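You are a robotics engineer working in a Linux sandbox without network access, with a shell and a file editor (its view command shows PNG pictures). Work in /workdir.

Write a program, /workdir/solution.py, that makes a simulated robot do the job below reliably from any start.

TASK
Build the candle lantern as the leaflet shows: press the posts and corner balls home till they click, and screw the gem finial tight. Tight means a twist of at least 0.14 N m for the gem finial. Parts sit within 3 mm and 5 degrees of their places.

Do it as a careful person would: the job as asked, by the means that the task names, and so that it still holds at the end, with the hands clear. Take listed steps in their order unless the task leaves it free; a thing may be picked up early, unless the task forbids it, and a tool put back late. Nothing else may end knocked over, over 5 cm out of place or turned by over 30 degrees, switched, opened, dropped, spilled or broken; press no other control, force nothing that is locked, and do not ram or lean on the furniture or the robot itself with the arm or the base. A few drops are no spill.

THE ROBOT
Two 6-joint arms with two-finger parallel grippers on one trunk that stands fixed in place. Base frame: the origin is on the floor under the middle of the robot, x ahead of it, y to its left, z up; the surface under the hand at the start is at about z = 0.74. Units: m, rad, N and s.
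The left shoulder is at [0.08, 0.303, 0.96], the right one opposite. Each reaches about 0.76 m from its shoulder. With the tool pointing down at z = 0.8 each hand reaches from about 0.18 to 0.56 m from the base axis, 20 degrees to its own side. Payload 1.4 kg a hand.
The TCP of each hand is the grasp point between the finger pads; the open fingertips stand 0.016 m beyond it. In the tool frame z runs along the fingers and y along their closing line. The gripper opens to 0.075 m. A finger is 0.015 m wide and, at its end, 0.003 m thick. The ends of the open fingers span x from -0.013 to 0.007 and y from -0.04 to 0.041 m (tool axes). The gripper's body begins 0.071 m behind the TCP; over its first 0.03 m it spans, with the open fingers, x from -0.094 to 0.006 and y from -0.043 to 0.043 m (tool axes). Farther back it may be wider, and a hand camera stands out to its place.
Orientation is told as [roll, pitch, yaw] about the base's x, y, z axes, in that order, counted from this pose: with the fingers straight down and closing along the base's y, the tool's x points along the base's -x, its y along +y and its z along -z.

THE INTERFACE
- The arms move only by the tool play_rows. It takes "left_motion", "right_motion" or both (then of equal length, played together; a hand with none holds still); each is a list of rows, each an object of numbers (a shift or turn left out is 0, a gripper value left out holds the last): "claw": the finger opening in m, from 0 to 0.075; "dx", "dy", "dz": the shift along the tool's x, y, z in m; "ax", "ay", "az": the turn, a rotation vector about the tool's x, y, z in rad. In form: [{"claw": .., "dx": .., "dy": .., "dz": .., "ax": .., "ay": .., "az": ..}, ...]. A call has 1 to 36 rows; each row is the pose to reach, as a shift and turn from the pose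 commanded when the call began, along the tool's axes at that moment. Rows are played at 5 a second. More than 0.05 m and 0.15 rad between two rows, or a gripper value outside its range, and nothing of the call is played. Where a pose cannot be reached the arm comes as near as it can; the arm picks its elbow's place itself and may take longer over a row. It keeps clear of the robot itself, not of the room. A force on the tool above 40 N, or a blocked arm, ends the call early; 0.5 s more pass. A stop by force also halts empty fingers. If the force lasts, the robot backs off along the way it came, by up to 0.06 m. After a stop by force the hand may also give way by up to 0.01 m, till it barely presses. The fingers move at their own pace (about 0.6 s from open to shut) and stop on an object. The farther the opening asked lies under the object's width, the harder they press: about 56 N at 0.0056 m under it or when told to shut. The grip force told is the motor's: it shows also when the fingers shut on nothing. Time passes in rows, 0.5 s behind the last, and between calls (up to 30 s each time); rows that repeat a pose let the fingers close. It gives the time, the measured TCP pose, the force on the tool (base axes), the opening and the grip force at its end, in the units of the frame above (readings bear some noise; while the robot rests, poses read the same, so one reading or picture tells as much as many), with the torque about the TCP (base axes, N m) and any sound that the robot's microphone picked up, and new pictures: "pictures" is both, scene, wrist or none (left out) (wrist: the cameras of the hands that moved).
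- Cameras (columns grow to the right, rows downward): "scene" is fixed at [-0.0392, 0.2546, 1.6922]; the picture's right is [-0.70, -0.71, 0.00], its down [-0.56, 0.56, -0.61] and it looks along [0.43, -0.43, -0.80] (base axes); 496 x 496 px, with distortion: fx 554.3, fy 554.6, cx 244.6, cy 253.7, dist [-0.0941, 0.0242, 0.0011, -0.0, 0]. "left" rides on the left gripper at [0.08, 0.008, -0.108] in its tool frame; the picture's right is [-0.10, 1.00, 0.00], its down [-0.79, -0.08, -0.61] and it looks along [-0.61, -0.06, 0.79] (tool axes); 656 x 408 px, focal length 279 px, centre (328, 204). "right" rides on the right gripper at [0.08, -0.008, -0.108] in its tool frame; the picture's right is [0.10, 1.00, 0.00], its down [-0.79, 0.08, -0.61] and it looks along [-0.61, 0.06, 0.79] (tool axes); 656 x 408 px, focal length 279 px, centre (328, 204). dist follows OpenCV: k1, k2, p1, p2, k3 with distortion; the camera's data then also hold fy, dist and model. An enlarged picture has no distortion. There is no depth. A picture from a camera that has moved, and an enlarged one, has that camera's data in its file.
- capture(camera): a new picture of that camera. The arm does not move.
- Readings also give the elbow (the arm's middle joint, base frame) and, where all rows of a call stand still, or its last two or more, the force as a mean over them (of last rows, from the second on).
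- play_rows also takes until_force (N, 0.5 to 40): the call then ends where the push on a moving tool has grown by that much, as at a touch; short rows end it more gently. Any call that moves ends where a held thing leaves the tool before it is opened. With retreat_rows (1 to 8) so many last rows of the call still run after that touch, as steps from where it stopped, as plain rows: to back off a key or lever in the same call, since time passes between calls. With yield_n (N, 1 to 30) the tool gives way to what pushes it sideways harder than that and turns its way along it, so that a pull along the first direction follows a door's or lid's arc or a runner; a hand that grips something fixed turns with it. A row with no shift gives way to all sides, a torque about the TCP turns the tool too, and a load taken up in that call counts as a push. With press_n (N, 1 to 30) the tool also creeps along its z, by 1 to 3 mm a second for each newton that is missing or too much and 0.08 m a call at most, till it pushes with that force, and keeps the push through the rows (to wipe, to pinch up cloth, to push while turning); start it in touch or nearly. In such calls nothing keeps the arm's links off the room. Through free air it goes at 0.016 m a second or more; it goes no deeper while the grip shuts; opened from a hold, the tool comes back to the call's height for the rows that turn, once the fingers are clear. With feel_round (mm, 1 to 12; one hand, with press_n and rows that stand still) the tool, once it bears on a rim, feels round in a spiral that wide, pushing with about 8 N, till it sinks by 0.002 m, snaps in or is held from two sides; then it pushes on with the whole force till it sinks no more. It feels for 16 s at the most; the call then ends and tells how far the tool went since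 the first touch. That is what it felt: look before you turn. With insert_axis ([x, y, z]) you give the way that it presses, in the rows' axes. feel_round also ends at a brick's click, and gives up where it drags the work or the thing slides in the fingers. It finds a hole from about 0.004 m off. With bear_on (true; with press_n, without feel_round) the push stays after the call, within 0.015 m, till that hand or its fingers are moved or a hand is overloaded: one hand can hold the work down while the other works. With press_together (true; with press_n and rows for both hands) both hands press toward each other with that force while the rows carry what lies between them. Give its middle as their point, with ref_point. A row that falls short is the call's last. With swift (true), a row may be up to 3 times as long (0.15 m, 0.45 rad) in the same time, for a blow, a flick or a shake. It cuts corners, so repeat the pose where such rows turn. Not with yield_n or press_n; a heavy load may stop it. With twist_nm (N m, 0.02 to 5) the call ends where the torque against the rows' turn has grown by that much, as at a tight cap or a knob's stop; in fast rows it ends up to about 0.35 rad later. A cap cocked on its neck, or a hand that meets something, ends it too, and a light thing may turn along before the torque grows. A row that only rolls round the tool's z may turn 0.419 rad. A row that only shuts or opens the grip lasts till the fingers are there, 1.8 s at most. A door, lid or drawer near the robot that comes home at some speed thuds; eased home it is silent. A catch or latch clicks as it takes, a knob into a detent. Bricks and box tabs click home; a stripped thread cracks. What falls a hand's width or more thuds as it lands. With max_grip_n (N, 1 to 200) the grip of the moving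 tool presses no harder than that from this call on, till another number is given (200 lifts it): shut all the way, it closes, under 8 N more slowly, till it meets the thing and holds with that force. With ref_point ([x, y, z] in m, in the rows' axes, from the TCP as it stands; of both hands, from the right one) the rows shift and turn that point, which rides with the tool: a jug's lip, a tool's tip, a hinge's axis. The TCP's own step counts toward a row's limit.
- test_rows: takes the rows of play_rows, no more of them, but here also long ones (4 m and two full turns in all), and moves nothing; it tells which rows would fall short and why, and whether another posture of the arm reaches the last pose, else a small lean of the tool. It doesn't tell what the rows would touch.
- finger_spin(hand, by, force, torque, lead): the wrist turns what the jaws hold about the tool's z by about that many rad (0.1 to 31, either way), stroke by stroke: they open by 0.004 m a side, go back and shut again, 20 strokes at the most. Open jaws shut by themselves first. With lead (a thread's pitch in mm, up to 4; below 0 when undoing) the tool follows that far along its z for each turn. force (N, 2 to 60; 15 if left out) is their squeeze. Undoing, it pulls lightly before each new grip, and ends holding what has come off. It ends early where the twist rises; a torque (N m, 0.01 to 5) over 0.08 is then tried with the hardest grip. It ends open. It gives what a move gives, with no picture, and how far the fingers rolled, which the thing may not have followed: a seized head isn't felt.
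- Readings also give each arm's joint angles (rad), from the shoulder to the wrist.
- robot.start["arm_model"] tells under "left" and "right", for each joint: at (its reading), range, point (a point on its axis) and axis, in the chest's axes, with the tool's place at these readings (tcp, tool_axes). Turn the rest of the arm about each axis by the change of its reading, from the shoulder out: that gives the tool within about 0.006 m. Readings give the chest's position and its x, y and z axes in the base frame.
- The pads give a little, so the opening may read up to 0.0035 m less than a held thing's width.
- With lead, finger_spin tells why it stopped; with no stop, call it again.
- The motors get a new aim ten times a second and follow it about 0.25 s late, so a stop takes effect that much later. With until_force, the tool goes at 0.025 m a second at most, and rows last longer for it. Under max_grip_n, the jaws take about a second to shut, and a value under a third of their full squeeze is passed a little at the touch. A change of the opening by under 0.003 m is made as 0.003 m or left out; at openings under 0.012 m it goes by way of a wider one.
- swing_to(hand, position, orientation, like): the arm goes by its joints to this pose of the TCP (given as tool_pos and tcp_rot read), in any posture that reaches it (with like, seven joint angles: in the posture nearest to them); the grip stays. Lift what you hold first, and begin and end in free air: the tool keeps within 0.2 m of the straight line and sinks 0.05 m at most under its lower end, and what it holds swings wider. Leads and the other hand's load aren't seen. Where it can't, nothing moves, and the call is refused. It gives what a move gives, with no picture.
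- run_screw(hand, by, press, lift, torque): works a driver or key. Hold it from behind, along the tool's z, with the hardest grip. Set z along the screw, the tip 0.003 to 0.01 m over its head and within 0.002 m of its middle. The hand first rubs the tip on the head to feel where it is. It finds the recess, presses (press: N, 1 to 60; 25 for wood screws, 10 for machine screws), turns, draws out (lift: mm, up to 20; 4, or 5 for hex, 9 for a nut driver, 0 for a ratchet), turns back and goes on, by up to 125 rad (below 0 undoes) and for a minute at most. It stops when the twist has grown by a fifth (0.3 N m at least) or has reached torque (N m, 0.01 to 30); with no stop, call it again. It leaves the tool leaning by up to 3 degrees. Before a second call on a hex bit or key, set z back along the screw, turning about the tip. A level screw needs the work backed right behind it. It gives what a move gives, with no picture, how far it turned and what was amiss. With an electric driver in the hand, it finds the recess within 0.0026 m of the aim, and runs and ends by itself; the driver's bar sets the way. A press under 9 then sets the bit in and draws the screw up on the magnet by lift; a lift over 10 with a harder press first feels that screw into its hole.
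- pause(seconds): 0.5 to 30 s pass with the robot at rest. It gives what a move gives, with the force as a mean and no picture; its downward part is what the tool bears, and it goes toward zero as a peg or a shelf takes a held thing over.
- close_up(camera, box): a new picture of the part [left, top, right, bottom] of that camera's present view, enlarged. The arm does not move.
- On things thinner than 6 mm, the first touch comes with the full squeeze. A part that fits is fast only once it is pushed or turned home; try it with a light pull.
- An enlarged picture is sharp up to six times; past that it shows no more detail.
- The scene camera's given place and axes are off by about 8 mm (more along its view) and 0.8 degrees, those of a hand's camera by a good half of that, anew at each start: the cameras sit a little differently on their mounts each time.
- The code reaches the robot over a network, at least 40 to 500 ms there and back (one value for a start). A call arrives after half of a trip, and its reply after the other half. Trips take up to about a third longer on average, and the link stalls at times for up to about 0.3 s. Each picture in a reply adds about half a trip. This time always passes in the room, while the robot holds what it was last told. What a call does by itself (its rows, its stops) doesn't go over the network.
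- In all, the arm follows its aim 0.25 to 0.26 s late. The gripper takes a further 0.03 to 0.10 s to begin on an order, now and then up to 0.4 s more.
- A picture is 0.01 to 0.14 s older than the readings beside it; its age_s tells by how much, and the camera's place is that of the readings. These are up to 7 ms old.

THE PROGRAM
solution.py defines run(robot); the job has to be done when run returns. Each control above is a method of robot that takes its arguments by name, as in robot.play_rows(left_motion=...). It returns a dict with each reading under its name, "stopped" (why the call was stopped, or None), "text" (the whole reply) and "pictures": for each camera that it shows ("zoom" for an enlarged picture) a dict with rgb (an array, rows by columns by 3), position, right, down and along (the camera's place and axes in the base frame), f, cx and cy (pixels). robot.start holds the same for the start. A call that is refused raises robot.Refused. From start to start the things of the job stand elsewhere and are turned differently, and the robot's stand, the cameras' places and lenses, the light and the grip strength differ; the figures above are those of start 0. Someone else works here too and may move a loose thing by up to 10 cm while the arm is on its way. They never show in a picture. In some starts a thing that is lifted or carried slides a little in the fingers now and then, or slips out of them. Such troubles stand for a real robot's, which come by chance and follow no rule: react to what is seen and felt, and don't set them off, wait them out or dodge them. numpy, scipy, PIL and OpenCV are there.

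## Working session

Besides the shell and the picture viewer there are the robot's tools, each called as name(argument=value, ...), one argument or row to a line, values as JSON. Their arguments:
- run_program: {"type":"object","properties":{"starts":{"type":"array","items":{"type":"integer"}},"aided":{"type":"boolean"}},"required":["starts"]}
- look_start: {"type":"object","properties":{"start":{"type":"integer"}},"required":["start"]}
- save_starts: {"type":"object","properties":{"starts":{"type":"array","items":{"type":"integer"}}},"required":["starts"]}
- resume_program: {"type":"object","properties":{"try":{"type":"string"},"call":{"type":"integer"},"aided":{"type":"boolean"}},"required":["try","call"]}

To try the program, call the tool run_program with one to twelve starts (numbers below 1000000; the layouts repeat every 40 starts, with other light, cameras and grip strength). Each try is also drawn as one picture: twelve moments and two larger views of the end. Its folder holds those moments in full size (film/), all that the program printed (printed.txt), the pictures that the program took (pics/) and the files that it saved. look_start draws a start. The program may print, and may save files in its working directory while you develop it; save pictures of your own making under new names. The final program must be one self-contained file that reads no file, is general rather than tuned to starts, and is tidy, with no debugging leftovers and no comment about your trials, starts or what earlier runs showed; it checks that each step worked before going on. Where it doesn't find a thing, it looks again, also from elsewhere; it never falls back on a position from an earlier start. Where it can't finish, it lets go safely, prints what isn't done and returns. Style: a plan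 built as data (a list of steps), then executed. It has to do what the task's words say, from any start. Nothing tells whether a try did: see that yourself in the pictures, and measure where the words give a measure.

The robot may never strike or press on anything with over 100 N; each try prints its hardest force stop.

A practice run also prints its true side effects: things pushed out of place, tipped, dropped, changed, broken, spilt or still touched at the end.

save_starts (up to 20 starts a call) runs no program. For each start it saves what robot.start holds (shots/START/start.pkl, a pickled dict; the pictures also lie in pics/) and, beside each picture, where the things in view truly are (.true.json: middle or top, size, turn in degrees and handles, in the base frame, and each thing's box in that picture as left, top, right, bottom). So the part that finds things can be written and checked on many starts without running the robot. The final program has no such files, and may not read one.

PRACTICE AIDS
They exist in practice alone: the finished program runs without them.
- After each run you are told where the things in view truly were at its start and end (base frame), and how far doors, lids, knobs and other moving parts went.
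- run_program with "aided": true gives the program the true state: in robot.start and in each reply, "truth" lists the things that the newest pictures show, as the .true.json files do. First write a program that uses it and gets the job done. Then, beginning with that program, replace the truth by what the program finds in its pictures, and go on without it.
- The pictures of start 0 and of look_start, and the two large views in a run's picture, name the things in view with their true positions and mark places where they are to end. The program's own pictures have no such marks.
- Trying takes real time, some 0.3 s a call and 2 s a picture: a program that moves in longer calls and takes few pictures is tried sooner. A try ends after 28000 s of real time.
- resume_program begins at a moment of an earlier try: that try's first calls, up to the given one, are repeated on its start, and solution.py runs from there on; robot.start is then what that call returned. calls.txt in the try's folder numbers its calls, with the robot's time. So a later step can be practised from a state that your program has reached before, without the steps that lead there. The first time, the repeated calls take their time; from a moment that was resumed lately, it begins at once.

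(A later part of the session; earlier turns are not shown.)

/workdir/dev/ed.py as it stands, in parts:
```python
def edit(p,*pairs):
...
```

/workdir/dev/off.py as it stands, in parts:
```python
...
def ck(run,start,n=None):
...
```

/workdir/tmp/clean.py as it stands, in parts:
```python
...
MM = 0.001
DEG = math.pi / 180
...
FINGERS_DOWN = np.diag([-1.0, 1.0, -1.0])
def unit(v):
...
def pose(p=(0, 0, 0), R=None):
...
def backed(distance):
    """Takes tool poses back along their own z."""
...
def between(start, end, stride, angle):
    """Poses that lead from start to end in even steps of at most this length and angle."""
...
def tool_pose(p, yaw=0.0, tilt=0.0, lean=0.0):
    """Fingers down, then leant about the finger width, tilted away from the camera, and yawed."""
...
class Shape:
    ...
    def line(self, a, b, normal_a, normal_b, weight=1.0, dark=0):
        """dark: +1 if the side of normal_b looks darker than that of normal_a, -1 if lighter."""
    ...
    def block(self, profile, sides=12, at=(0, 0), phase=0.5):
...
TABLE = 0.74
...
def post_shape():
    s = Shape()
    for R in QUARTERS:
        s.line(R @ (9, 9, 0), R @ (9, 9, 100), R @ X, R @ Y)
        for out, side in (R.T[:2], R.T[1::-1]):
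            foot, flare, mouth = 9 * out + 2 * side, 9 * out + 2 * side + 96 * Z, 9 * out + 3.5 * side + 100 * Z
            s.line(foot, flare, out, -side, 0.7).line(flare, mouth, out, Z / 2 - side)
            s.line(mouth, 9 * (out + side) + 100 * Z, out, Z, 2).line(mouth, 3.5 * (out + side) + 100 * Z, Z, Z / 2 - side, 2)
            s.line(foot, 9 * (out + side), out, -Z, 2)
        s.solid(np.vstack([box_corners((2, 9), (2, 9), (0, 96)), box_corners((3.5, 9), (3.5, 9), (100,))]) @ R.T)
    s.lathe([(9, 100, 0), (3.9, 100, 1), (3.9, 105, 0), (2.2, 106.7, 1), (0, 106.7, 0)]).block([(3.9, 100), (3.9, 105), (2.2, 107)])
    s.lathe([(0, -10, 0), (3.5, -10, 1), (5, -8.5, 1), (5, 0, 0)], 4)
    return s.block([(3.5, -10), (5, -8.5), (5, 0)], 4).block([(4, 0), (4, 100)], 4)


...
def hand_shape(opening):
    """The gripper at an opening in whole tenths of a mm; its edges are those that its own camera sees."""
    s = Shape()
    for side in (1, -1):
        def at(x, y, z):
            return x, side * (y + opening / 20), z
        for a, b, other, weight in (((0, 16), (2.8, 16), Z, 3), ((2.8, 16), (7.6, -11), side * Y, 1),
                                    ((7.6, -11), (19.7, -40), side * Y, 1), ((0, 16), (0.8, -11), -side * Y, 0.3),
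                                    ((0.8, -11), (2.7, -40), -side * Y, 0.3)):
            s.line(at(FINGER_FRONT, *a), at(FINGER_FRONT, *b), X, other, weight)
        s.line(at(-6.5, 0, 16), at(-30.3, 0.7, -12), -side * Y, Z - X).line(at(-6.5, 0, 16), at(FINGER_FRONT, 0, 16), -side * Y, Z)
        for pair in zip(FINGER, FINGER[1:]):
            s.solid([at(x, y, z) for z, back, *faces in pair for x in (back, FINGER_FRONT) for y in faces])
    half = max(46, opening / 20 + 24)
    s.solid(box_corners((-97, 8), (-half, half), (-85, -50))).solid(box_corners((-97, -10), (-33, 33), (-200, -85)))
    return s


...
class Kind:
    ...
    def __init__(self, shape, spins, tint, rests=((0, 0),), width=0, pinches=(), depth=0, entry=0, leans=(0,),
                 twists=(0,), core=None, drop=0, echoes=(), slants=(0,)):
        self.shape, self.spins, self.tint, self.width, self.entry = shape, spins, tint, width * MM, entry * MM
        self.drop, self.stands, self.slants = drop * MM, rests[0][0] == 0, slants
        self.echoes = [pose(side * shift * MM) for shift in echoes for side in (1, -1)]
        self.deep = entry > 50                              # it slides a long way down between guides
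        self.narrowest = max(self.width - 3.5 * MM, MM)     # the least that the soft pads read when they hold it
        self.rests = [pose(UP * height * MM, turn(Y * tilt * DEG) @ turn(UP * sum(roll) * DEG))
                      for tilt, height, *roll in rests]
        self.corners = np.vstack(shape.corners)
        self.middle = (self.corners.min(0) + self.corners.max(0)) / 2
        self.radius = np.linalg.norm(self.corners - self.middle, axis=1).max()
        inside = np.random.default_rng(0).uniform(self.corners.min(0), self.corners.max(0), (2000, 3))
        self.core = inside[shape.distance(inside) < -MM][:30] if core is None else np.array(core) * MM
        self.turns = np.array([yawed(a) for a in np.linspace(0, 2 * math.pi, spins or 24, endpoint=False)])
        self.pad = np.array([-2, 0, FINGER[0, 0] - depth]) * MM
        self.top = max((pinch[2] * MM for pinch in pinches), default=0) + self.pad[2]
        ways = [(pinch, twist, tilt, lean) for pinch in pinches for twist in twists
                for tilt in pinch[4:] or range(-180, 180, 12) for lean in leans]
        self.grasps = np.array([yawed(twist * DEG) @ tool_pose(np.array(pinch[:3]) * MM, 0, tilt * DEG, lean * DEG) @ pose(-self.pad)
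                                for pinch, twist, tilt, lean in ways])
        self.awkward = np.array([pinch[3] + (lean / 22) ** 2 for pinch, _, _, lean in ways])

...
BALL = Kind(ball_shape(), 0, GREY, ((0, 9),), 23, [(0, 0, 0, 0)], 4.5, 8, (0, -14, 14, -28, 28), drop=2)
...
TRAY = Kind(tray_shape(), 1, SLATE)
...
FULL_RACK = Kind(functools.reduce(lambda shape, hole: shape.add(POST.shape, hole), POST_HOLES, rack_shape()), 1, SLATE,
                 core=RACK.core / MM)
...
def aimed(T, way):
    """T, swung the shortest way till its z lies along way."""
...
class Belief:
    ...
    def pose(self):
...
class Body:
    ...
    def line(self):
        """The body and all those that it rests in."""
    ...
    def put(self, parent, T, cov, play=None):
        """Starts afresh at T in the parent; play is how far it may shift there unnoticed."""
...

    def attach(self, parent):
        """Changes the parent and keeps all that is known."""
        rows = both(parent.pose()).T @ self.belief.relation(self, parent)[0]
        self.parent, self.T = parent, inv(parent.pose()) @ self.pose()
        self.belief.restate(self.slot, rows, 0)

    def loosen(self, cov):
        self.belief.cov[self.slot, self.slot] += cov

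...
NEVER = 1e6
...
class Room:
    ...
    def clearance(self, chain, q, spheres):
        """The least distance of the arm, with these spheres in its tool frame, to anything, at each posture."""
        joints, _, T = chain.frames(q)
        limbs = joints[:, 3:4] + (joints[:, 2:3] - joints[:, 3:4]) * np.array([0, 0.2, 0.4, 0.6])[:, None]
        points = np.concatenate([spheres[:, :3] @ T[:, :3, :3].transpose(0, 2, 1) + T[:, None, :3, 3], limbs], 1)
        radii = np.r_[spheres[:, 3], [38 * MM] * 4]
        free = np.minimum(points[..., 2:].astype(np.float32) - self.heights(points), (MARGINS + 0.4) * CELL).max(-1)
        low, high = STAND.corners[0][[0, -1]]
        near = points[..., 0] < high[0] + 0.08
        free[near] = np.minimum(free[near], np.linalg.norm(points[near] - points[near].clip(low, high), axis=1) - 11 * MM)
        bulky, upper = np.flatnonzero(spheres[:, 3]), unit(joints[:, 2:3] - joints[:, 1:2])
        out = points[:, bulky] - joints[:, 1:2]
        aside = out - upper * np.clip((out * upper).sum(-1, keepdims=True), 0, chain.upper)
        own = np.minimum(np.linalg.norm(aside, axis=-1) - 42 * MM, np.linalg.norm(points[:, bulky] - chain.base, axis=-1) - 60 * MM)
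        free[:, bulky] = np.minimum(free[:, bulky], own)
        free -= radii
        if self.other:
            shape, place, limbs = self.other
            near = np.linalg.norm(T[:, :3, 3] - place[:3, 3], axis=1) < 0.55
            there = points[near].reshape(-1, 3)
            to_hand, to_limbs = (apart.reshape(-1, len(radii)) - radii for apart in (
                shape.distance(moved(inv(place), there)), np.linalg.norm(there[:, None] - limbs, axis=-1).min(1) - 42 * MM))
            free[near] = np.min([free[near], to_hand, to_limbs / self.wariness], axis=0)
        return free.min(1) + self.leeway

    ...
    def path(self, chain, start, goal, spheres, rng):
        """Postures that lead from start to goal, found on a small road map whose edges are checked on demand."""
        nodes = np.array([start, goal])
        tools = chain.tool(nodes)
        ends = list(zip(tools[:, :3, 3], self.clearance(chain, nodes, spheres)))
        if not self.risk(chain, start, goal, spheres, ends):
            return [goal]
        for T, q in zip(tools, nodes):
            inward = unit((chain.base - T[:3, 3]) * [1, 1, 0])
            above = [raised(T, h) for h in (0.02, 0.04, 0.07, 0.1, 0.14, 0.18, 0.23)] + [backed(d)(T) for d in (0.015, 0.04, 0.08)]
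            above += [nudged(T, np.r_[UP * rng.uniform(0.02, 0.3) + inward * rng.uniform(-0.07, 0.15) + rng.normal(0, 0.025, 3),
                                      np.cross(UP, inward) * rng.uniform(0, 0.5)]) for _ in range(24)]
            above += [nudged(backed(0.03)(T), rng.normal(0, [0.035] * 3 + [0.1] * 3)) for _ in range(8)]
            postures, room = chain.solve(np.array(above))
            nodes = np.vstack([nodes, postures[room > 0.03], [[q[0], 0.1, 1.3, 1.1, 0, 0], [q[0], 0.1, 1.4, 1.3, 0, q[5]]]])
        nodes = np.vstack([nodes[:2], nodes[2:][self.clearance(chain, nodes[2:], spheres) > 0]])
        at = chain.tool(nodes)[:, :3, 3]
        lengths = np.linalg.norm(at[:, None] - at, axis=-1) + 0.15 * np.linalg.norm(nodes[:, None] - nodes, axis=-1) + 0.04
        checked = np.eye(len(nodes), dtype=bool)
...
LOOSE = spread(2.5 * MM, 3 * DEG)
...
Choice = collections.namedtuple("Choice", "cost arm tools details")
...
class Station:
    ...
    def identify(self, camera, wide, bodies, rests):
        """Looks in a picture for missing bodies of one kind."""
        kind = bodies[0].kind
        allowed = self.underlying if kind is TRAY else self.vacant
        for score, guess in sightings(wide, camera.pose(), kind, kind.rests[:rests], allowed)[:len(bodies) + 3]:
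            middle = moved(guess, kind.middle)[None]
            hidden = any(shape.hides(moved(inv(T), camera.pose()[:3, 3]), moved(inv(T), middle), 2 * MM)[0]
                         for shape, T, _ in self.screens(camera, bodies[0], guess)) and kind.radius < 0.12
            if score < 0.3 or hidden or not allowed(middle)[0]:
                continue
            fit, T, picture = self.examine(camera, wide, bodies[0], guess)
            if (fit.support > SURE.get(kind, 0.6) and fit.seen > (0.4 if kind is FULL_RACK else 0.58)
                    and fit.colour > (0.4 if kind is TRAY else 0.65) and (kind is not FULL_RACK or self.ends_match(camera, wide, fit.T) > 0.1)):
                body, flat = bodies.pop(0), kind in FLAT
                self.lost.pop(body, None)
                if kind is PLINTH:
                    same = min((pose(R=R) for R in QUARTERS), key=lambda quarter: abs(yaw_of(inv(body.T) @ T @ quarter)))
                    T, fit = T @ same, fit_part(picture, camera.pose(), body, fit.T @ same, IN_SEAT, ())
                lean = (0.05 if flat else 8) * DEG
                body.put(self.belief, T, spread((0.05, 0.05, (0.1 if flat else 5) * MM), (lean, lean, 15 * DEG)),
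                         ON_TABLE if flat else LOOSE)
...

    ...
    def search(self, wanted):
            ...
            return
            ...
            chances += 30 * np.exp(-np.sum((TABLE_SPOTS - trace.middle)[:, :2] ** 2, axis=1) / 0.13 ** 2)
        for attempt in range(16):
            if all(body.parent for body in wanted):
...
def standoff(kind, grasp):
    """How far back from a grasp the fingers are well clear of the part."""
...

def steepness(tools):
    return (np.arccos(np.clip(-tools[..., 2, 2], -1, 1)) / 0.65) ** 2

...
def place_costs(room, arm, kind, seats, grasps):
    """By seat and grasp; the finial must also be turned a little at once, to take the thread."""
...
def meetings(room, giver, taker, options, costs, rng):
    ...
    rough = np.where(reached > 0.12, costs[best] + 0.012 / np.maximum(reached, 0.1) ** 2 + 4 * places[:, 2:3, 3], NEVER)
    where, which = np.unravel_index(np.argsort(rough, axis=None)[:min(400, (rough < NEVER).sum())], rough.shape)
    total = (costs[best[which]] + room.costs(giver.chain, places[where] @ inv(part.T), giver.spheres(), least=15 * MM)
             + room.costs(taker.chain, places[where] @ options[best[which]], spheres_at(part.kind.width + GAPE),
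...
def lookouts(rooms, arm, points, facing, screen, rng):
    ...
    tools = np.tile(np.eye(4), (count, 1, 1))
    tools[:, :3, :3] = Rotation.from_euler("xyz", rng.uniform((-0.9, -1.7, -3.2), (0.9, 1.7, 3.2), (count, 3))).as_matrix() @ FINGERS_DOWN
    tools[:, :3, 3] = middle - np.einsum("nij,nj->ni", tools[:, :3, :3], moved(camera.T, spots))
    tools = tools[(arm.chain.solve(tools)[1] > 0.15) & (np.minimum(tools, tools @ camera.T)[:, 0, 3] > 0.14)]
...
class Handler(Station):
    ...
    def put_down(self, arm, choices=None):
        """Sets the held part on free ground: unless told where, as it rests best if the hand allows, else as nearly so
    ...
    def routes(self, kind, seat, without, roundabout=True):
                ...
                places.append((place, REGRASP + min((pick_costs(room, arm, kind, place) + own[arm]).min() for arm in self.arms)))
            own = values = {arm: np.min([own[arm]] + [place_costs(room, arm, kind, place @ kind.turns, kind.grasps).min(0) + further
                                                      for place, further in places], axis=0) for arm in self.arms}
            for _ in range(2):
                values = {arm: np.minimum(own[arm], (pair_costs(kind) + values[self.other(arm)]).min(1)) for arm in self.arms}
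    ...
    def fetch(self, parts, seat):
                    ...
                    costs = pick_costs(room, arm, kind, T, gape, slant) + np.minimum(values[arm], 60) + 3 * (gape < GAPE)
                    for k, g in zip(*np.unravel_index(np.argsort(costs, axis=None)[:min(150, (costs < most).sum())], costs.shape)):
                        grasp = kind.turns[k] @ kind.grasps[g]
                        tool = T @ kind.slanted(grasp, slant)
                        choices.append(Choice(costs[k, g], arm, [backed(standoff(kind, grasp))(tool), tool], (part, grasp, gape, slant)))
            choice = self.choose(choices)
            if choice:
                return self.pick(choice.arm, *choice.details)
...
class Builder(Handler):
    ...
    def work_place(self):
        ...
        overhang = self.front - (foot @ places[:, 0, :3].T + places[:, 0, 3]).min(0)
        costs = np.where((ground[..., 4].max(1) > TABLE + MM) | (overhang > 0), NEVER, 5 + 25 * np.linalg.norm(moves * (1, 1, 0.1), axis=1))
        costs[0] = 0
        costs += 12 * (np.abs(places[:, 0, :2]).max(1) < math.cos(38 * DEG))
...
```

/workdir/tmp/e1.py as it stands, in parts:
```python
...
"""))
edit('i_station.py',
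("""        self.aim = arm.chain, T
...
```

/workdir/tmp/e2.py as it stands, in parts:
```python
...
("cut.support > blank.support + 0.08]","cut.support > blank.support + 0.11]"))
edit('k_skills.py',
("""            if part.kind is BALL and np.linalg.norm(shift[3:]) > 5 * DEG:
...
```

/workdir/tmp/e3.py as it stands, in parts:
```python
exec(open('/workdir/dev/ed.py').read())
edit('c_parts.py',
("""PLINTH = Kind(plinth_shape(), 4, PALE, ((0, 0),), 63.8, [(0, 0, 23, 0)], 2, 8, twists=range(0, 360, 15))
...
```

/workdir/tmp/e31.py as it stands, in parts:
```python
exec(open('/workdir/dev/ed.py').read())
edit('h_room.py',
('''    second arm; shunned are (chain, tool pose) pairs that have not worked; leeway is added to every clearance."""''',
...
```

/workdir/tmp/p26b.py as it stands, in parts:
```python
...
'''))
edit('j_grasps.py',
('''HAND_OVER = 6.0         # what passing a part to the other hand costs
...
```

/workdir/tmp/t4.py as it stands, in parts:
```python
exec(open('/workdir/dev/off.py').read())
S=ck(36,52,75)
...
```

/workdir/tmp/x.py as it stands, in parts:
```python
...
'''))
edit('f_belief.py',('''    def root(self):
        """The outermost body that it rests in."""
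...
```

```bash
cd /workdir; cat > tmp/e4.py <<'EOF'
exec(open('/workdir/dev/ed.py').read())
between('f_belief.py',"    def attach(","    def loosen(","")
edit('c_parts.py',
("(2.2, 106.7, 1), (0, 106.7, 0)]).block(","(2.2, 106.7, 1), (0, 106.7, 0)])\n    s.block("),
("-side * Y, Z - X).line(","-side * Y, Z - X)\n        s.line("),
("""tool_pose(np.array(pinch[:3]) * MM, 0, tilt * DEG, lean * DEG) @ pose(-self.pad)
                                for pinch, twist, tilt, lean in ways])
""","""tool_pose(np.array(pinch[:3]) * MM, 0, tilt * DEG, lean * DEG)
                                for pinch, twist, tilt, lean in ways]) @ pose(-self.pad)
"""))
edit('h_room.py',
("""        own = np.minimum(np.linalg.norm(aside, axis=-1) - 42 * MM, np.linalg.norm(points[:, bulky] - chain.base, axis=-1) - 60 * MM)
        free[:, bulky] = np.minimum(free[:, bulky], own)
""","""        free[:, bulky] = np.min([free[:, bulky], np.linalg.norm(aside, axis=-1) - 42 * MM,
                                 np.linalg.norm(points[:, bulky] - chain.base, axis=-1) - 60 * MM], axis=0)
"""),
("0.18, 0.23)] + [backed(d)(T)","0.18, 0.23)]\n            above += [backed(d)(T)"))
edit('i_station.py',
("""(0.4 if kind is TRAY else 0.65) and (kind is not FULL_RACK""","""(0.4 if kind is TRAY else 0.65)
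                    and (kind is not FULL_RACK"""),
("for attempt in range(16):","for _ in range(16):"))
edit('j_grasps.py',
("""    tools[:, :3, :3] = Rotation.from_euler("xyz", rng.uniform((-0.9, -1.7, -3.2), (0.9, 1.7, 3.2), (count, 3))).as_matrix() @ FINGERS_DOWN
""","""    angles = rng.uniform((-0.9, -1.7, -3.2), (0.9, 1.7, 3.2), (count, 3))
    tools[:, :3, :3] = Rotation.from_euler("xyz", angles).as_matrix() @ FINGERS_DOWN
"""))
edit('k_skills.py',
("""            own = values = {arm: np.min([own[arm]] + [place_costs(room, arm, kind, place @ kind.turns, kind.grasps).min(0) + further
                                                      for place, further in places], axis=0) for arm in self.arms}
""","""            for arm, (place, further) in itertools.product(self.arms, places):
                own[arm] = np.minimum(own[arm], place_costs(room, arm, kind, place @ kind.turns, kind.grasps).min(0) + further)
"""),
("""                    for k, g in zip(*np.unravel_index(np.argsort(costs, axis=None)[:min(150, (costs < most).sum())], costs.shape)):
""","""                    for k, g in zip(*cheapest(costs, 150, most)):
"""),
("""                        choices.append(Choice(costs[k, g], arm, [backed(standoff(kind, grasp))(tool), tool], (part, grasp, gape, slant)))
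""","""                        choices.append(Choice(costs[k, g], arm, [backed(standoff(kind, grasp))(tool), tool],
                                              (part, grasp, gape, slant)))
"""),
("""        costs = np.where((ground[..., 4].max(1) > TABLE + MM) | (overhang > 0), NEVER, 5 + 25 * np.linalg.norm(moves * (1, 1, 0.1), axis=1))
""","""        taken = (ground[..., 4].max(1) > TABLE + MM) | (overhang > 0)
        costs = np.where(taken, NEVER, 5 + 25 * np.linalg.norm(moves * (1, 1, 0.1), axis=1))
"""))
edit('j_grasps.py',
("""    where, which = np.unravel_index(np.argsort(rough, axis=None)[:min(400, (rough < NEVER).sum())], rough.shape)
""","""    where, which = cheapest(rough, 400, NEVER)
"""),
("""def steepness(tools):""","""def cheapest(costs, count, limit):
    \"\"\"The indices, axis by axis, of at most so many of the least costs under the limit.\"\"\"
    return np.unravel_index(np.argsort(costs, axis=None)[:min(count, (costs < limit).sum())], costs.shape)


def steepness(tools):"""))
EOF
python tmp/e4.py; python dev/final.py tmp/clean.py; cat dev/build.sh; cat > tmp/t5.py <<'EOF'
exec(open('/workdir/dev/off.py').read())
S=ck(36,48,1076)
b=S.bodies['ball 4'];arm=S.arms[1]
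class Stop(Exception):pass
def ch(choices,tries=30):
    c=min(choices,key=lambda c:c.cost);print('cost',c.cost,'ball z',c.details[:3,2],'tool z',c.tools[1][:3,2],c.details[:3,3]);raise Stop
S.choose=ch
for z in ([0.92,-0.12,-0.37],[-0.92,-0.12,-0.37],[1,0,0],[-1,0,0],[0,0,1],[0,0,-1],[0,0.7,0.7]):
    b.put(arm,aimed(pose(BALL.pad),unit(np.array(z,float))),LOOSE);arm.held=b
    t=time.time()
    try:S.put_down(arm)
    except Stop:print(z,time.time()-t)
EOF
python tmp/t5.py
```

```text
unused local calibrate step
unused local bring_near step
2528 lines; longest 129 ; over 130: 0
#!/bin/bash
# build.sh [dev-main]: solution.py from the modules (+ hook and a dev main)
cd /workdir
if [ -n "$1" ]; then cat src/*.py dev/hook.py dev/$1.py > solution.py; else cat src/*.py > solution.py; fi
python -c "import solution" && wc -l solution.py; rm -rf __pycache__Traceback (most recent call last):
  File "/workdir/tmp/t5.py", line 1, in <module>
    exec(open('/workdir/dev/off.py').read())
    ~~~~^^^^^^^^^^^^^^^^^^^^^^^^^^^^^^^^^^^^
  File "<string>", line 4, in <module>
  File "/workdir/src/c_parts.py", line 195, in <module>
    TRAY = Kind(tray_shape(), 1, SLATE)
  File "/workdir/src/c_parts.py", line 162, in __init__
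    self.grasps = np.array([yawed(twist * DEG) @ tool_pose(np.array(pinch[:3]) * MM, 0, tilt * DEG, lean * DEG)
                  ~~~~~~~~~~~~~~~~~~~~~~~~~~~~~~~~~~~~~~~~~~~~~~~~~~~~~~~~~~~~~~~~~~~~~~~~~~~~~~~~~~~~~~~~~~~~~
                            for pinch, twist, tilt, lean in ways]) @ pose(-self.pad)
                            ~~~~~~~~~~~~~~~~~~~~~~~~~~~~~~~~~~~~~~~^~~~~~~~~~~~~~~~~
ValueError: matmul: Input operand 1 has a mismatch in its core dimension 0, with gufunc signature (n?,k),(k,m?)->(n?,m?) (size 4 is different from 0)
```

```bash
cd /workdir; sed -i 's/for pinch, twist, tilt, lean in ways\]) @ pose(-self.pad)/for pinch, twist, tilt, lean in ways]).reshape(-1, 4, 4) @ pose(-self.pad)/' src/c_parts.py; python tmp/t5.py; dev/build.sh m2
```

```text
cost 24.879048032923492 ball z [ 0.35 -0.86  0.37] tool z [-0. -0. -1.] [0.33 0.48 0.75]
[0.92, -0.12, -0.37] 0.42477893829345703
cost 18.923405088946335 ball z [0.41 0.24 0.88] tool z [ 0.46  0.46 -0.76] [0.41 0.48 0.75]
[-0.92, -0.12, -0.37] 0.19205665588378906
cost 30.463002453275397 ball z [ 0.26 -0.97 -0.  ] tool z [ 0.  0. -1.] [0.33 0.48 0.75]
[1, 0, 0] 0.21620678901672363
cost 22.348430710672684 ball z [0.54 0.54 0.64] tool z [ 0.46  0.46 -0.76] [0.41 0.48 0.75]
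[-1, 0, 0] 0.23519182205200195
cost 43.51037339037748 ball z [ 0.46  0.46 -0.76] tool z [ 0.46  0.46 -0.76] [0.41 0.48 0.75]
[0, 0, 1] 0.146714448928833
cost 0.6394682307772954 ball z [0. 0. 1.] tool z [ 0. -0. -1.] [0.33 0.48 0.75]
[0, 0, -1] 0.14962434768676758
cost 40.16120715248781 ball z [-0.18  0.82 -0.54] tool z [ 0.46  0.46 -0.76] [0.41 0.48 0.75]
[0, 0.7, 0.7] 0.17405939102172852
2655 solution.py
```

run_program(
  starts=[48,52,58,40,45,59,60,61,62,63],
)

```text
start 48: the program ran to its end; ended at 2057 s after 1578 calls; force stops 0; side effects: none; picture: runs/037_start48/film.png
truly, at the start (base frame, m): lantern plinth middle [0.507, 0.039, 0.753], turned 124.0 degrees; mirror pane middle [0.39, 0.328, 0.797], turned -88.0 degrees; lattice pane middle [0.458, 0.33, 0.797], turned -88.0 degrees; lattice pane middle [0.526, 0.333, 0.797], turned -88.0 degrees; lattice pane middle [0.594, 0.335, 0.797], turned -88.0 degrees; candle cup middle [0.363, -0.141, 0.76], turned 26.0 degrees; battery candle middle [0.423, -0.218, 0.781], turned 30.0 degrees; top frame middle [0.553, -0.175, 0.759], turned -90.0 degrees; lantern roof middle [0.583, -0.312, 0.774], turned -90.0 degrees; grooved post middle [0.397, 0.208, 0.808], turned -88.0 degrees; grooved post middle [0.464, 0.21, 0.808], turned -88.0 degrees; grooved post middle [0.532, 0.213, 0.808], turned -88.0 degrees; grooved post middle [0.6, 0.215, 0.808], turned -88.0 degrees; gem finial middle [0.346, -0.326, 0.755], turned 180.0 degrees; corner ball middle [0.431, -0.155, 0.758], turned -70.0 degrees; corner ball middle [0.46, -0.299, 0.758], turned 31.0 degrees
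truly, at the end (base frame, m): lantern plinth middle [0.384, 0.051, 0.753], turned 111.0 degrees; lattice pane middle [0.401, 0.004, 0.809], turned -159.0 degrees; lattice pane middle [0.338, 0.033, 0.809], turned 111.0 degrees; top frame middle [0.384, 0.052, 0.871], turned -69.0 degrees; lantern roof middle [0.385, 0.052, 0.895], turned -69.0 degrees; grooved post middle [0.319, 0.081, 0.808], turned 111.0 degrees; grooved post middle [0.354, -0.013, 0.808], turned -161.0 degrees; gem finial middle [0.385, 0.052, 0.924], turned 52.0 degrees; corner ball middle [0.316, 0.083, 0.885], turned -26.0 degrees; corner ball middle [0.452, 0.021, 0.885], turned 98.0 degrees; corner ball middle [0.353, -0.016, 0.885], turned 162.0 degrees; corner ball middle [0.415, 0.121, 0.885], turned -120.0 degrees
calls 1578 done 20 156 cup is not where it should be; 223 candle is not where it should be; 474 seat for mirror has moved; 1135 ball 4 is not where it should be; 1151 ball 4 lies otherwise than it seemed

start 52: the program ran to its end; ended at 1493 s after 1343 calls; force stops 0; side effects: none; picture: runs/037_start52/film.png
truly, at the start (base frame, m): lantern plinth middle [0.508, -0.144, 0.753], turned 27.0 degrees; mirror pane middle [0.385, 0.129, 0.797], turned -91.0 degrees; lattice pane middle [0.453, 0.128, 0.797], turned -91.0 degrees; lattice pane middle [0.521, 0.127, 0.797], turned -91.0 degrees; lattice pane middle [0.589, 0.126, 0.797], turned -91.0 degrees; candle cup middle [0.422, -0.301, 0.76], turned 172.0 degrees; battery candle middle [0.373, -0.413, 0.781], turned 53.0 degrees; top frame middle [0.553, -0.375, 0.759], turned -90.0 degrees; lantern roof middle [0.58, -0.624, 0.766], turned -114.0 degrees; grooved post middle [0.385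, 0.009, 0.808], turned -91.0 degrees; grooved post middle [0.453, 0.008, 0.808], turned -91.0 degrees; grooved post middle [0.521, 0.007, 0.808], turned -91.0 degrees; grooved post middle [0.589, 0.006, 0.808], turned -91.0 degrees; gem finial middle [0.327, -0.551, 0.753], turned 79.0 degrees; corner ball middle [0.435, -0.534, 0.758], turned 43.0 degrees; corner ball middle [0.453, -0.48, 0.758], turned -90.0 degrees
truly, at the end (base frame, m): lantern plinth middle [0.372, -0.182, 0.753], turned 3.0 degrees; lattice pane middle [0.375, -0.232, 0.809], turned -178.0 degrees; candle cup middle [0.371, -0.183, 0.772], turned 85.0 degrees; battery candle middle [0.372, -0.183, 0.797], turned -54.0 degrees; top frame middle [0.372, -0.182, 0.871], turned 2.0 degrees; lantern roof middle [0.372, -0.183, 0.895], turned -88.0 degrees; grooved post middle [0.42, -0.13, 0.808], turned -178.0 degrees; grooved post middle [0.424, -0.23, 0.808], turned -88.0 degrees; grooved post middle [0.32, -0.134, 0.808], turned 3.0 degrees; grooved post middle [0.324, -0.234, 0.808], turned 92.0 degrees; gem finial middle [0.372, -0.183, 0.924], turned 166.0 degrees; corner ball middle [0.321, -0.237, 0.885], turned 4.0 degrees; corner ball middle [0.423, -0.127, 0.885], turned 101.0 degrees; corner ball middle [0.427, -0.233, 0.885], turned 60.0 degrees; corner ball middle [0.317, -0.131, 0.885], turned 144.0 degrees; roof board middle [0.508, -0.43, 0.758], turned -90.0 degrees
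calls 1343 done 20

start 58: the program ran to its end; ended at 1513 s after 1181 calls; force stops 1, the hardest at 40 N; side effects: none; picture: runs/037_start58/film.png
truly, at the start (base frame, m): lantern plinth middle [0.516, -0.041, 0.753], turned -111.0 degrees; mirror pane middle [0.348, 0.239, 0.797], turned -92.0 degrees; lattice pane middle [0.416, 0.236, 0.797], turned -92.0 degrees; lattice pane middle [0.484, 0.234, 0.797], turned -92.0 degrees; lattice pane middle [0.552, 0.232, 0.797], turned -92.0 degrees; candle cup middle [0.368, -0.217, 0.76], turned 178.0 degrees; battery candle middle [0.355, -0.328, 0.781], turned -90.0 degrees; top frame middle [0.493, -0.233, 0.759], turned 98.0 degrees; lantern roof middle [0.535, -0.414, 0.774], turned -90.0 degrees; grooved post middle [0.345, 0.119, 0.808], turned -92.0 degrees; grooved post middle [0.413, 0.116, 0.808], turned -92.0 degrees; grooved post middle [0.481, 0.114, 0.808], turned -92.0 degrees; grooved post middle [0.549, 0.112, 0.808], turned -92.0 degrees; gem finial middle [0.35, -0.438, 0.76], turned -90.0 degrees; corner ball middle [0.294, -0.214, 0.75], turned 157.0 degrees; corner ball middle [0.336, -0.276, 0.758], turned -66.0 degrees
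truly, at the end (base frame, m): lantern plinth middle [0.327, -0.088, 0.753], turned -85.0 degrees; lattice pane middle [0.322, -0.038, 0.809], turned 4.0 degrees; lattice pane middle [0.332, -0.138, 0.809], turned 4.0 degrees; candle cup middle [0.328, -0.087, 0.772], turned -160.0 degrees; battery candle middle [0.329, -0.087, 0.797], turned 161.0 degrees; top frame middle [0.327, -0.088, 0.871], turned 94.0 degrees; lantern roof middle [0.535, -0.414, 0.774], turned -90.0 degrees; grooved post middle [0.381, -0.134, 0.808], turned -176.0 degrees; grooved post middle [0.281, -0.142, 0.808], turned -173.0 degrees; gem finial middle [0.35, -0.438, 0.76], turned -90.0 degrees; corner ball middle [0.384, -0.136, 0.885], turned 84.0 degrees; corner ball middle [0.336, -0.276, 0.758], turned -66.0 degrees; corner ball middle [0.376, -0.031, 0.885], turned 24.0 degrees; corner ball middle [0.27, -0.039, 0.885], turned -7.0 degrees; roof board middle [0.46, -0.333, 0.758], turned -90.0 degrees
STOP near right ball the ball 1 is where no hand can take it
calls 1181 done 16 1035 fingers do not get round ball 1; 1047 fingers do not get round ball 3; 1052 ball 3 is not where it should be; 1069 ball 3 is not where it should be; 1167 ball 1 is where no hand can take it; 1172 ball 1 is where no hand can take it; 1176 ball 1 is where no hand can take it; 1180 ball 1 is where no hand can take it

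start 40: the program ran to its end; ended at 1864 s after 1220 calls; force stops 0; side effects: none; picture: runs/037_start40/film.png
truly, at the start (base frame, m): lantern plinth middle [0.487, -0.206, 0.753], turned -164.0 degrees; mirror pane middle [0.289, 0.076, 0.797], turned -87.0 degrees; lattice pane middle [0.357, 0.079, 0.797], turned -87.0 degrees; lattice pane middle [0.425, 0.082, 0.797], turned -87.0 degrees; lattice pane middle [0.493, 0.085, 0.797], turned -87.0 degrees; candle cup middle [0.275, -0.359, 0.76], turned 64.0 degrees; battery candle middle [0.289, -0.499, 0.781], turned -176.0 degrees; top frame middle [0.437, -0.395, 0.759], turned -15.0 degrees; lantern roof middle [0.483, -0.562, 0.774], turned -90.0 degrees; grooved post middle [0.296, -0.044, 0.808], turned -87.0 degrees; grooved post middle [0.364, -0.041, 0.808], turned -87.0 degrees; grooved post middle [0.432, -0.038, 0.808], turned -87.0 degrees; grooved post middle [0.5, -0.035, 0.808], turned -87.0 degrees; gem finial middle [0.298, -0.585, 0.76], turned -90.0 degrees; corner ball middle [0.247, -0.548, 0.751], turned 23.0 degrees; corner ball middle [0.358, -0.52, 0.758], turned 5.0 degrees
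truly, at the end (base frame, m): lantern plinth middle [0.374, -0.216, 0.753], turned -153.0 degrees; mirror pane middle [0.418, -0.193, 0.809], turned 117.0 degrees; lattice pane middle [0.351, -0.172, 0.809], turned -153.0 degrees; lattice pane middle [0.398, -0.261, 0.809], turned -153.0 degrees; lattice pane middle [0.329, -0.239, 0.809], turned -63.0 degrees; top frame middle [0.373, -0.216, 0.871], turned -153.0 degrees; lantern roof middle [0.373, -0.216, 0.895], turned -63.0 degrees; grooved post middle [0.395, -0.149, 0.808], turned 117.0 degrees; grooved post middle [0.441, -0.238, 0.808], turned 117.0 degrees; grooved post middle [0.306, -0.195, 0.808], turned -63.0 degrees; grooved post middle [0.352, -0.284, 0.808], turned -63.0 degrees; gem finial middle [0.373, -0.216, 0.924], turned 14.0 degrees; corner ball middle [0.445, -0.239, 0.885], turned -173.0 degrees; corner ball middle [0.35, -0.288, 0.885], turned 137.0 degrees; corner ball middle [0.302, -0.193, 0.885], turned 132.0 degrees; corner ball middle [0.397, -0.145, 0.885], turned -143.0 degrees
calls 1220 done 20 801 fingers do not get round ball 4

start 45: the program ran to its end; ended at 1411 s after 1208 calls; force stops 0; side effects: none; picture: runs/037_start45/film.png
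truly, at the start (base frame, m): lantern plinth middle [0.446, -0.132, 0.753], turned -7.0 degrees; mirror pane middle [0.227, 0.16, 0.797], turned -87.0 degrees; lattice pane middle [0.295, 0.164, 0.797], turned -87.0 degrees; lattice pane middle [0.363, 0.168, 0.797], turned -87.0 degrees; lattice pane middle [0.43, 0.172, 0.797], turned -87.0 degrees; candle cup middle [0.198, -0.252, 0.758], turned -41.0 degrees; battery candle middle [0.253, -0.375, 0.781], turned -90.0 degrees; top frame middle [0.403, -0.299, 0.759], turned -172.0 degrees; lantern roof middle [0.446, -0.46, 0.774], turned -176.0 degrees; grooved post middle [0.235, 0.04, 0.808], turned -87.0 degrees; grooved post middle [0.303, 0.044, 0.808], turned -87.0 degrees; grooved post middle [0.371, 0.048, 0.808], turned -87.0 degrees; grooved post middle [0.439, 0.052, 0.808], turned -87.0 degrees; gem finial middle [0.241, -0.446, 0.76], turned 83.0 degrees; corner ball middle [0.303, -0.437, 0.758], turned 127.0 degrees; corner ball middle [0.317, -0.504, 0.758], turned 11.0 degrees
truly, at the end (base frame, m): lantern plinth middle [0.314, -0.088, 0.753], turned 16.0 degrees; mirror pane middle [0.363, -0.075, 0.809], turned -74.0 degrees; lattice pane middle [0.3, -0.04, 0.809], turned 16.0 degrees; lattice pane middle [0.329, -0.136, 0.809], turned -164.0 degrees; lattice pane middle [0.266, -0.101, 0.809], turned -74.0 degrees; candle cup middle [0.313, -0.087, 0.772], turned -86.0 degrees; battery candle middle [0.313, -0.087, 0.797], turned -94.0 degrees; top frame middle [0.314, -0.088, 0.871], turned -165.0 degrees; lantern roof middle [0.314, -0.088, 0.895], turned 14.0 degrees; grooved post middle [0.376, -0.122, 0.808], turned -74.0 degrees; grooved post middle [0.349, -0.026, 0.808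], turned 16.0 degrees; grooved post middle [0.252, -0.053, 0.808], turned -74.0 degrees; grooved post middle [0.28, -0.15, 0.808], turned -166.0 degrees; gem finial middle [0.314, -0.088, 0.924], turned 127.0 degrees; corner ball middle [0.379, -0.125, 0.885], turned 100.0 degrees; corner ball middle [0.277, -0.153, 0.885], turned -4.0 degrees
calls 1208 done 20

start 59: the program ran to its end; ended at 1794 s after 1337 calls; force stops 0; side effects: none; picture: runs/037_start59/film.png
truly, at the start (base frame, m): lantern plinth middle [0.404, -0.178, 0.753], turned -88.0 degrees; mirror pane middle [0.279, 0.081, 0.797], turned -90.0 degrees; lattice pane middle [0.347, 0.081, 0.797], turned -90.0 degrees; lattice pane middle [0.415, 0.081, 0.797], turned -90.0 degrees; lattice pane middle [0.483, 0.081, 0.797], turned -90.0 degrees; candle cup middle [0.281, -0.355, 0.758], turned -120.0 degrees; battery candle middle [0.343, -0.664, 0.759], turned -178.0 degrees; top frame middle [0.431, -0.368, 0.759], turned 21.0 degrees; lantern roof middle [0.486, -0.558, 0.774], turned -85.0 degrees; grooved post middle [0.28, -0.039, 0.808], turned -90.0 degrees; grooved post middle [0.348, -0.039, 0.808], turned -90.0 degrees; grooved post middle [0.416, -0.039, 0.808], turned -90.0 degrees; grooved post middle [0.484, -0.039, 0.808], turned -90.0 degrees; gem finial middle [0.306, -0.438, 0.76], turned -16.0 degrees; corner ball middle [0.327, -0.495, 0.758], turned -127.0 degrees; corner ball middle [0.256, -0.506, 0.758], turned -179.0 degrees
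truly, at the end (base frame, m): lantern plinth middle [0.403, -0.178, 0.753], turned -88.0 degrees; mirror pane middle [0.453, -0.176, 0.809], turned -87.0 degrees; lattice pane middle [0.4, -0.128, 0.809], turned -177.0 degrees; lattice pane middle [0.405, -0.227, 0.809], turned -177.0 degrees; lattice pane middle [0.352, -0.179, 0.809], turned -87.0 degrees; candle cup middle [0.403, -0.177, 0.772], turned 122.0 degrees; battery candle middle [0.402, -0.176, 0.797], turned -130.0 degrees; top frame middle [0.403, -0.178, 0.871], turned 92.0 degrees; lantern roof middle [0.402, -0.178, 0.895], turned -88.0 degrees; grooved post middle [0.45, -0.125, 0.808], turned -178.0 degrees; grooved post middle [0.455, -0.225, 0.808], turned 93.0 degrees; grooved post middle [0.351, -0.13, 0.808], turned -88.0 degrees; grooved post middle [0.355, -0.23, 0.808], turned -88.0 degrees; gem finial middle [0.402, -0.178, 0.924], turned -17.0 degrees; corner ball middle [0.348, -0.126, 0.885], turned 111.0 degrees; corner ball middle [0.351, -0.232, 0.885], turned 121.0 degrees
calls 1337 done 20

start 60: the program ran to its end; ended at 1658 s after 1251 calls; force stops 0; side effects: none; picture: runs/037_start60/film.png
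truly, at the start (base frame, m): lantern plinth middle [0.488, -0.197, 0.753], turned -157.0 degrees; mirror pane middle [0.316, 0.081, 0.797], turned -93.0 degrees; lattice pane middle [0.384, 0.077, 0.797], turned -93.0 degrees; lattice pane middle [0.452, 0.073, 0.797], turned -93.0 degrees; lattice pane middle [0.52, 0.069, 0.797], turned -93.0 degrees; candle cup middle [0.32, -0.358, 0.76], turned -163.0 degrees; battery candle middle [0.304, -0.478, 0.781], turned -89.0 degrees; top frame middle [0.452, -0.382, 0.759], turned 167.0 degrees; lantern roof middle [0.486, -0.56, 0.774], turned -89.0 degrees; grooved post middle [0.311, -0.039, 0.808], turned -93.0 degrees; grooved post middle [0.378, -0.043, 0.808], turned -93.0 degrees; grooved post middle [0.446, -0.047, 0.808], turned -93.0 degrees; grooved post middle [0.514, -0.051, 0.808], turned -93.0 degrees; gem finial middle [0.405, -0.504, 0.76], turned 126.0 degrees; corner ball middle [0.293, -0.433, 0.758], turned 94.0 degrees; corner ball middle [0.347, -0.603, 0.758], turned 96.0 degrees
truly, at the end (base frame, m): lantern plinth middle [0.372, -0.218, 0.753], turned -159.0 degrees; mirror pane middle [0.42, -0.201, 0.809], turned 111.0 degrees; lattice pane middle [0.355, -0.171, 0.809], turned -160.0 degrees; lattice pane middle [0.391, -0.265, 0.809], turned -159.0 degrees; lattice pane middle [0.325, -0.235, 0.809], turned -69.0 degrees; top frame middle [0.372, -0.218, 0.871], turned 20.0 degrees; lantern roof middle [0.372, -0.218, 0.895], turned -71.0 degrees; grooved post middle [0.402, -0.154, 0.808], turned 110.0 degrees; grooved post middle [0.437, -0.248, 0.808], turned 110.0 degrees; grooved post middle [0.308, -0.189, 0.808], turned -70.0 degrees; grooved post middle [0.343, -0.283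, 0.808], turned -70.0 degrees; gem finial middle [0.372, -0.218, 0.924], turned 176.0 degrees; corner ball middle [0.34, -0.286, 0.885], turned 95.0 degrees; corner ball middle [0.44, -0.25, 0.885], turned 131.0 degrees; corner ball middle [0.404, -0.151, 0.885], turned -107.0 degrees; corner ball middle [0.305, -0.186, 0.885], turned 153.0 degrees
calls 1251 done 20

start 61: the program ran to its end; ended at 1487 s after 1371 calls; force stops 0; side effects: none; picture: runs/037_start61/film.png
truly, at the start (base frame, m): lantern plinth middle [0.474, -0.182, 0.753], turned -8.0 degrees; mirror pane middle [0.27, 0.136, 0.797], turned -90.0 degrees; lattice pane middle [0.338, 0.136, 0.797], turned -90.0 degrees; lattice pane middle [0.406, 0.136, 0.797], turned -90.0 degrees; lattice pane middle [0.474, 0.136, 0.797], turned -90.0 degrees; candle cup middle [0.273, -0.327, 0.76], turned -33.0 degrees; battery candle middle [0.329, -0.426, 0.781], turned 145.0 degrees; top frame middle [0.453, -0.375, 0.759], turned -90.0 degrees; lantern roof middle [0.503, -0.59, 0.771], turned 136.0 degrees; grooved post middle [0.272, 0.016, 0.808], turned -90.0 degrees; grooved post middle [0.34, 0.016, 0.808], turned -90.0 degrees; grooved post middle [0.408, 0.016, 0.808], turned -90.0 degrees; grooved post middle [0.476, 0.016, 0.808], turned -90.0 degrees; gem finial middle [0.239, -0.591, 0.753], turned -25.0 degrees; corner ball middle [0.22, -0.399, 0.75], turned 112.0 degrees; corner ball middle [0.354, -0.515, 0.758], turned -21.0 degrees
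truly, at the end (base frame, m): lantern plinth middle [0.377, -0.194, 0.753], turned -9.0 degrees; lattice pane middle [0.37, -0.243, 0.809], turned 171.0 degrees; candle cup middle [0.377, -0.195, 0.772], turned -70.0 degrees; battery candle middle [0.376, -0.194, 0.797], turned 134.0 degrees; top frame middle [0.377, -0.194, 0.871], turned -100.0 degrees; lantern roof middle [0.377, -0.195, 0.895], turned 170.0 degrees; grooved post middle [0.434, -0.152, 0.808], turned -99.0 degrees; grooved post middle [0.419, -0.251, 0.808], turned 172.0 degrees; grooved post middle [0.335, -0.137, 0.808], turned 171.0 degrees; grooved post middle [0.32, -0.236, 0.808], turned -10.0 degrees; gem finial middle [0.377, -0.195, 0.924], turned -74.0 degrees; corner ball middle [0.421, -0.255, 0.885], turned 31.0 degrees; corner ball middle [0.334, -0.133, 0.885], turned 166.0 degrees; corner ball middle [0.438, -0.151, 0.885], turned 13.0 degrees; roof board middle [0.408, -0.43, 0.758], turned -90.0 degrees
calls 1371 done 20 160 candle is not where it should be

start 62: the program ran to its end; ended at 1782 s after 1385 calls; force stops 0; side effects: none; picture: runs/037_start62/film.png
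truly, at the start (base frame, m): lantern plinth middle [0.458, -0.085, 0.753], turned 100.0 degrees; mirror pane middle [0.413, 0.176, 0.797], turned -89.0 degrees; lattice pane middle [0.481, 0.178, 0.797], turned -89.0 degrees; lattice pane middle [0.549, 0.18, 0.797], turned -89.0 degrees; lattice pane middle [0.617, 0.181, 0.797], turned -89.0 degrees; candle cup middle [0.351, -0.242, 0.758], turned 51.0 degrees; battery candle middle [0.37, -0.347, 0.781], turned -70.0 degrees; top frame middle [0.553, -0.325, 0.759], turned -90.0 degrees; lantern roof middle [0.582, -0.479, 0.774], turned 79.0 degrees; grooved post middle [0.417, 0.057, 0.808], turned -89.0 degrees; grooved post middle [0.485, 0.058, 0.808], turned -89.0 degrees; grooved post middle [0.553, 0.06, 0.808], turned -89.0 degrees; grooved post middle [0.621, 0.061, 0.808], turned -89.0 degrees; gem finial middle [0.344, -0.562, 0.754], turned 112.0 degrees; corner ball middle [0.451, -0.374, 0.758], turned -26.0 degrees; corner ball middle [0.453, -0.43, 0.758], turned -90.0 degrees
truly, at the end (base frame, m): lantern plinth middle [0.337, -0.109, 0.753], turned 90.0 degrees; mirror pane middle [0.387, -0.11, 0.809], turned -90.0 degrees; lattice pane middle [0.337, -0.058, 0.809], turned 0.0 degrees; lattice pane middle [0.336, -0.159, 0.809], turned 0.0 degrees; lattice pane middle [0.287, -0.109, 0.809], turned -90.0 degrees; candle cup middle [0.338, -0.109, 0.772], turned -163.0 degrees; battery candle middle [0.337, -0.109, 0.797], turned -26.0 degrees; top frame middle [0.337, -0.109, 0.871], turned -91.0 degrees; lantern roof middle [0.337, -0.109, 0.895], turned 89.0 degrees; grooved post middle [0.387, -0.059, 0.808], turned -90.0 degrees; grooved post middle [0.387, -0.159, 0.808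], turned -91.0 degrees; grooved post middle [0.287, -0.059, 0.808], turned 179.0 degrees; grooved post middle [0.287, -0.159, 0.808], turned 180.0 degrees; gem finial middle [0.337, -0.109, 0.924], turned -66.0 degrees; corner ball middle [0.391, -0.057, 0.885], turned 94.0 degrees; corner ball middle [0.285, -0.055, 0.885], turned 149.0 degrees
calls 1385 done 20 622 fingers do not get round pane 2

start 63: the program ran to its end; ended at 1483 s after 1279 calls; force stops 0; side effects: none; picture: runs/037_start63/film.png
truly, at the start (base frame, m): lantern plinth middle [0.44, -0.134, 0.753], turned 117.0 degrees; mirror pane middle [0.238, 0.18, 0.797], turned -93.0 degrees; lattice pane middle [0.306, 0.177, 0.797], turned -93.0 degrees; lattice pane middle [0.374, 0.174, 0.797], turned -93.0 degrees; lattice pane middle [0.442, 0.17, 0.797], turned -93.0 degrees; candle cup middle [0.216, -0.281, 0.76], turned -180.0 degrees; battery candle middle [0.19, -0.396, 0.777], turned 168.0 degrees; top frame middle [0.403, -0.325, 0.759], turned -90.0 degrees; lantern roof middle [0.446, -0.52, 0.773], turned -97.0 degrees; grooved post middle [0.234, 0.06, 0.808], turned -93.0 degrees; grooved post middle [0.302, 0.057, 0.808], turned -93.0 degrees; grooved post middle [0.37, 0.054, 0.808], turned -93.0 degrees; grooved post middle [0.438, 0.05, 0.808], turned -93.0 degrees; gem finial middle [0.248, -0.485, 0.76], turned -90.0 degrees; corner ball middle [0.269, -0.438, 0.758], turned 120.0 degrees; corner ball middle [0.347, -0.455, 0.758], turned 174.0 degrees
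truly, at the end (base frame, m): lantern plinth middle [0.331, -0.081, 0.753], turned 105.0 degrees; mirror pane middle [0.379, -0.069, 0.809], turned -75.0 degrees; lattice pane middle [0.318, -0.033, 0.809], turned 14.0 degrees; lattice pane middle [0.345, -0.13, 0.809], turned -165.0 degrees; lattice pane middle [0.283, -0.095, 0.809], turned -75.0 degrees; candle cup middle [0.33, -0.082, 0.772], turned 90.0 degrees; battery candle middle [0.33, -0.082, 0.797], turned 107.0 degrees; top frame middle [0.331, -0.081, 0.871], turned 14.0 degrees; lantern roof middle [0.332, -0.081, 0.895], turned 14.0 degrees; grooved post middle [0.392, -0.116, 0.808], turned -75.0 degrees; grooved post middle [0.367, -0.02, 0.808], turned 15.0 degrees; grooved post middle [0.27, -0.046, 0.808], turned -75.0 degrees; grooved post middle [0.296, -0.142, 0.808], turned -165.0 degrees; gem finial middle [0.332, -0.081, 0.924], turned 137.0 degrees; corner ball middle [0.267, -0.042, 0.885], turned -106.0 degrees; corner ball middle [0.37, -0.016, 0.885], turned 147.0 degrees
calls 1279 done 20
```

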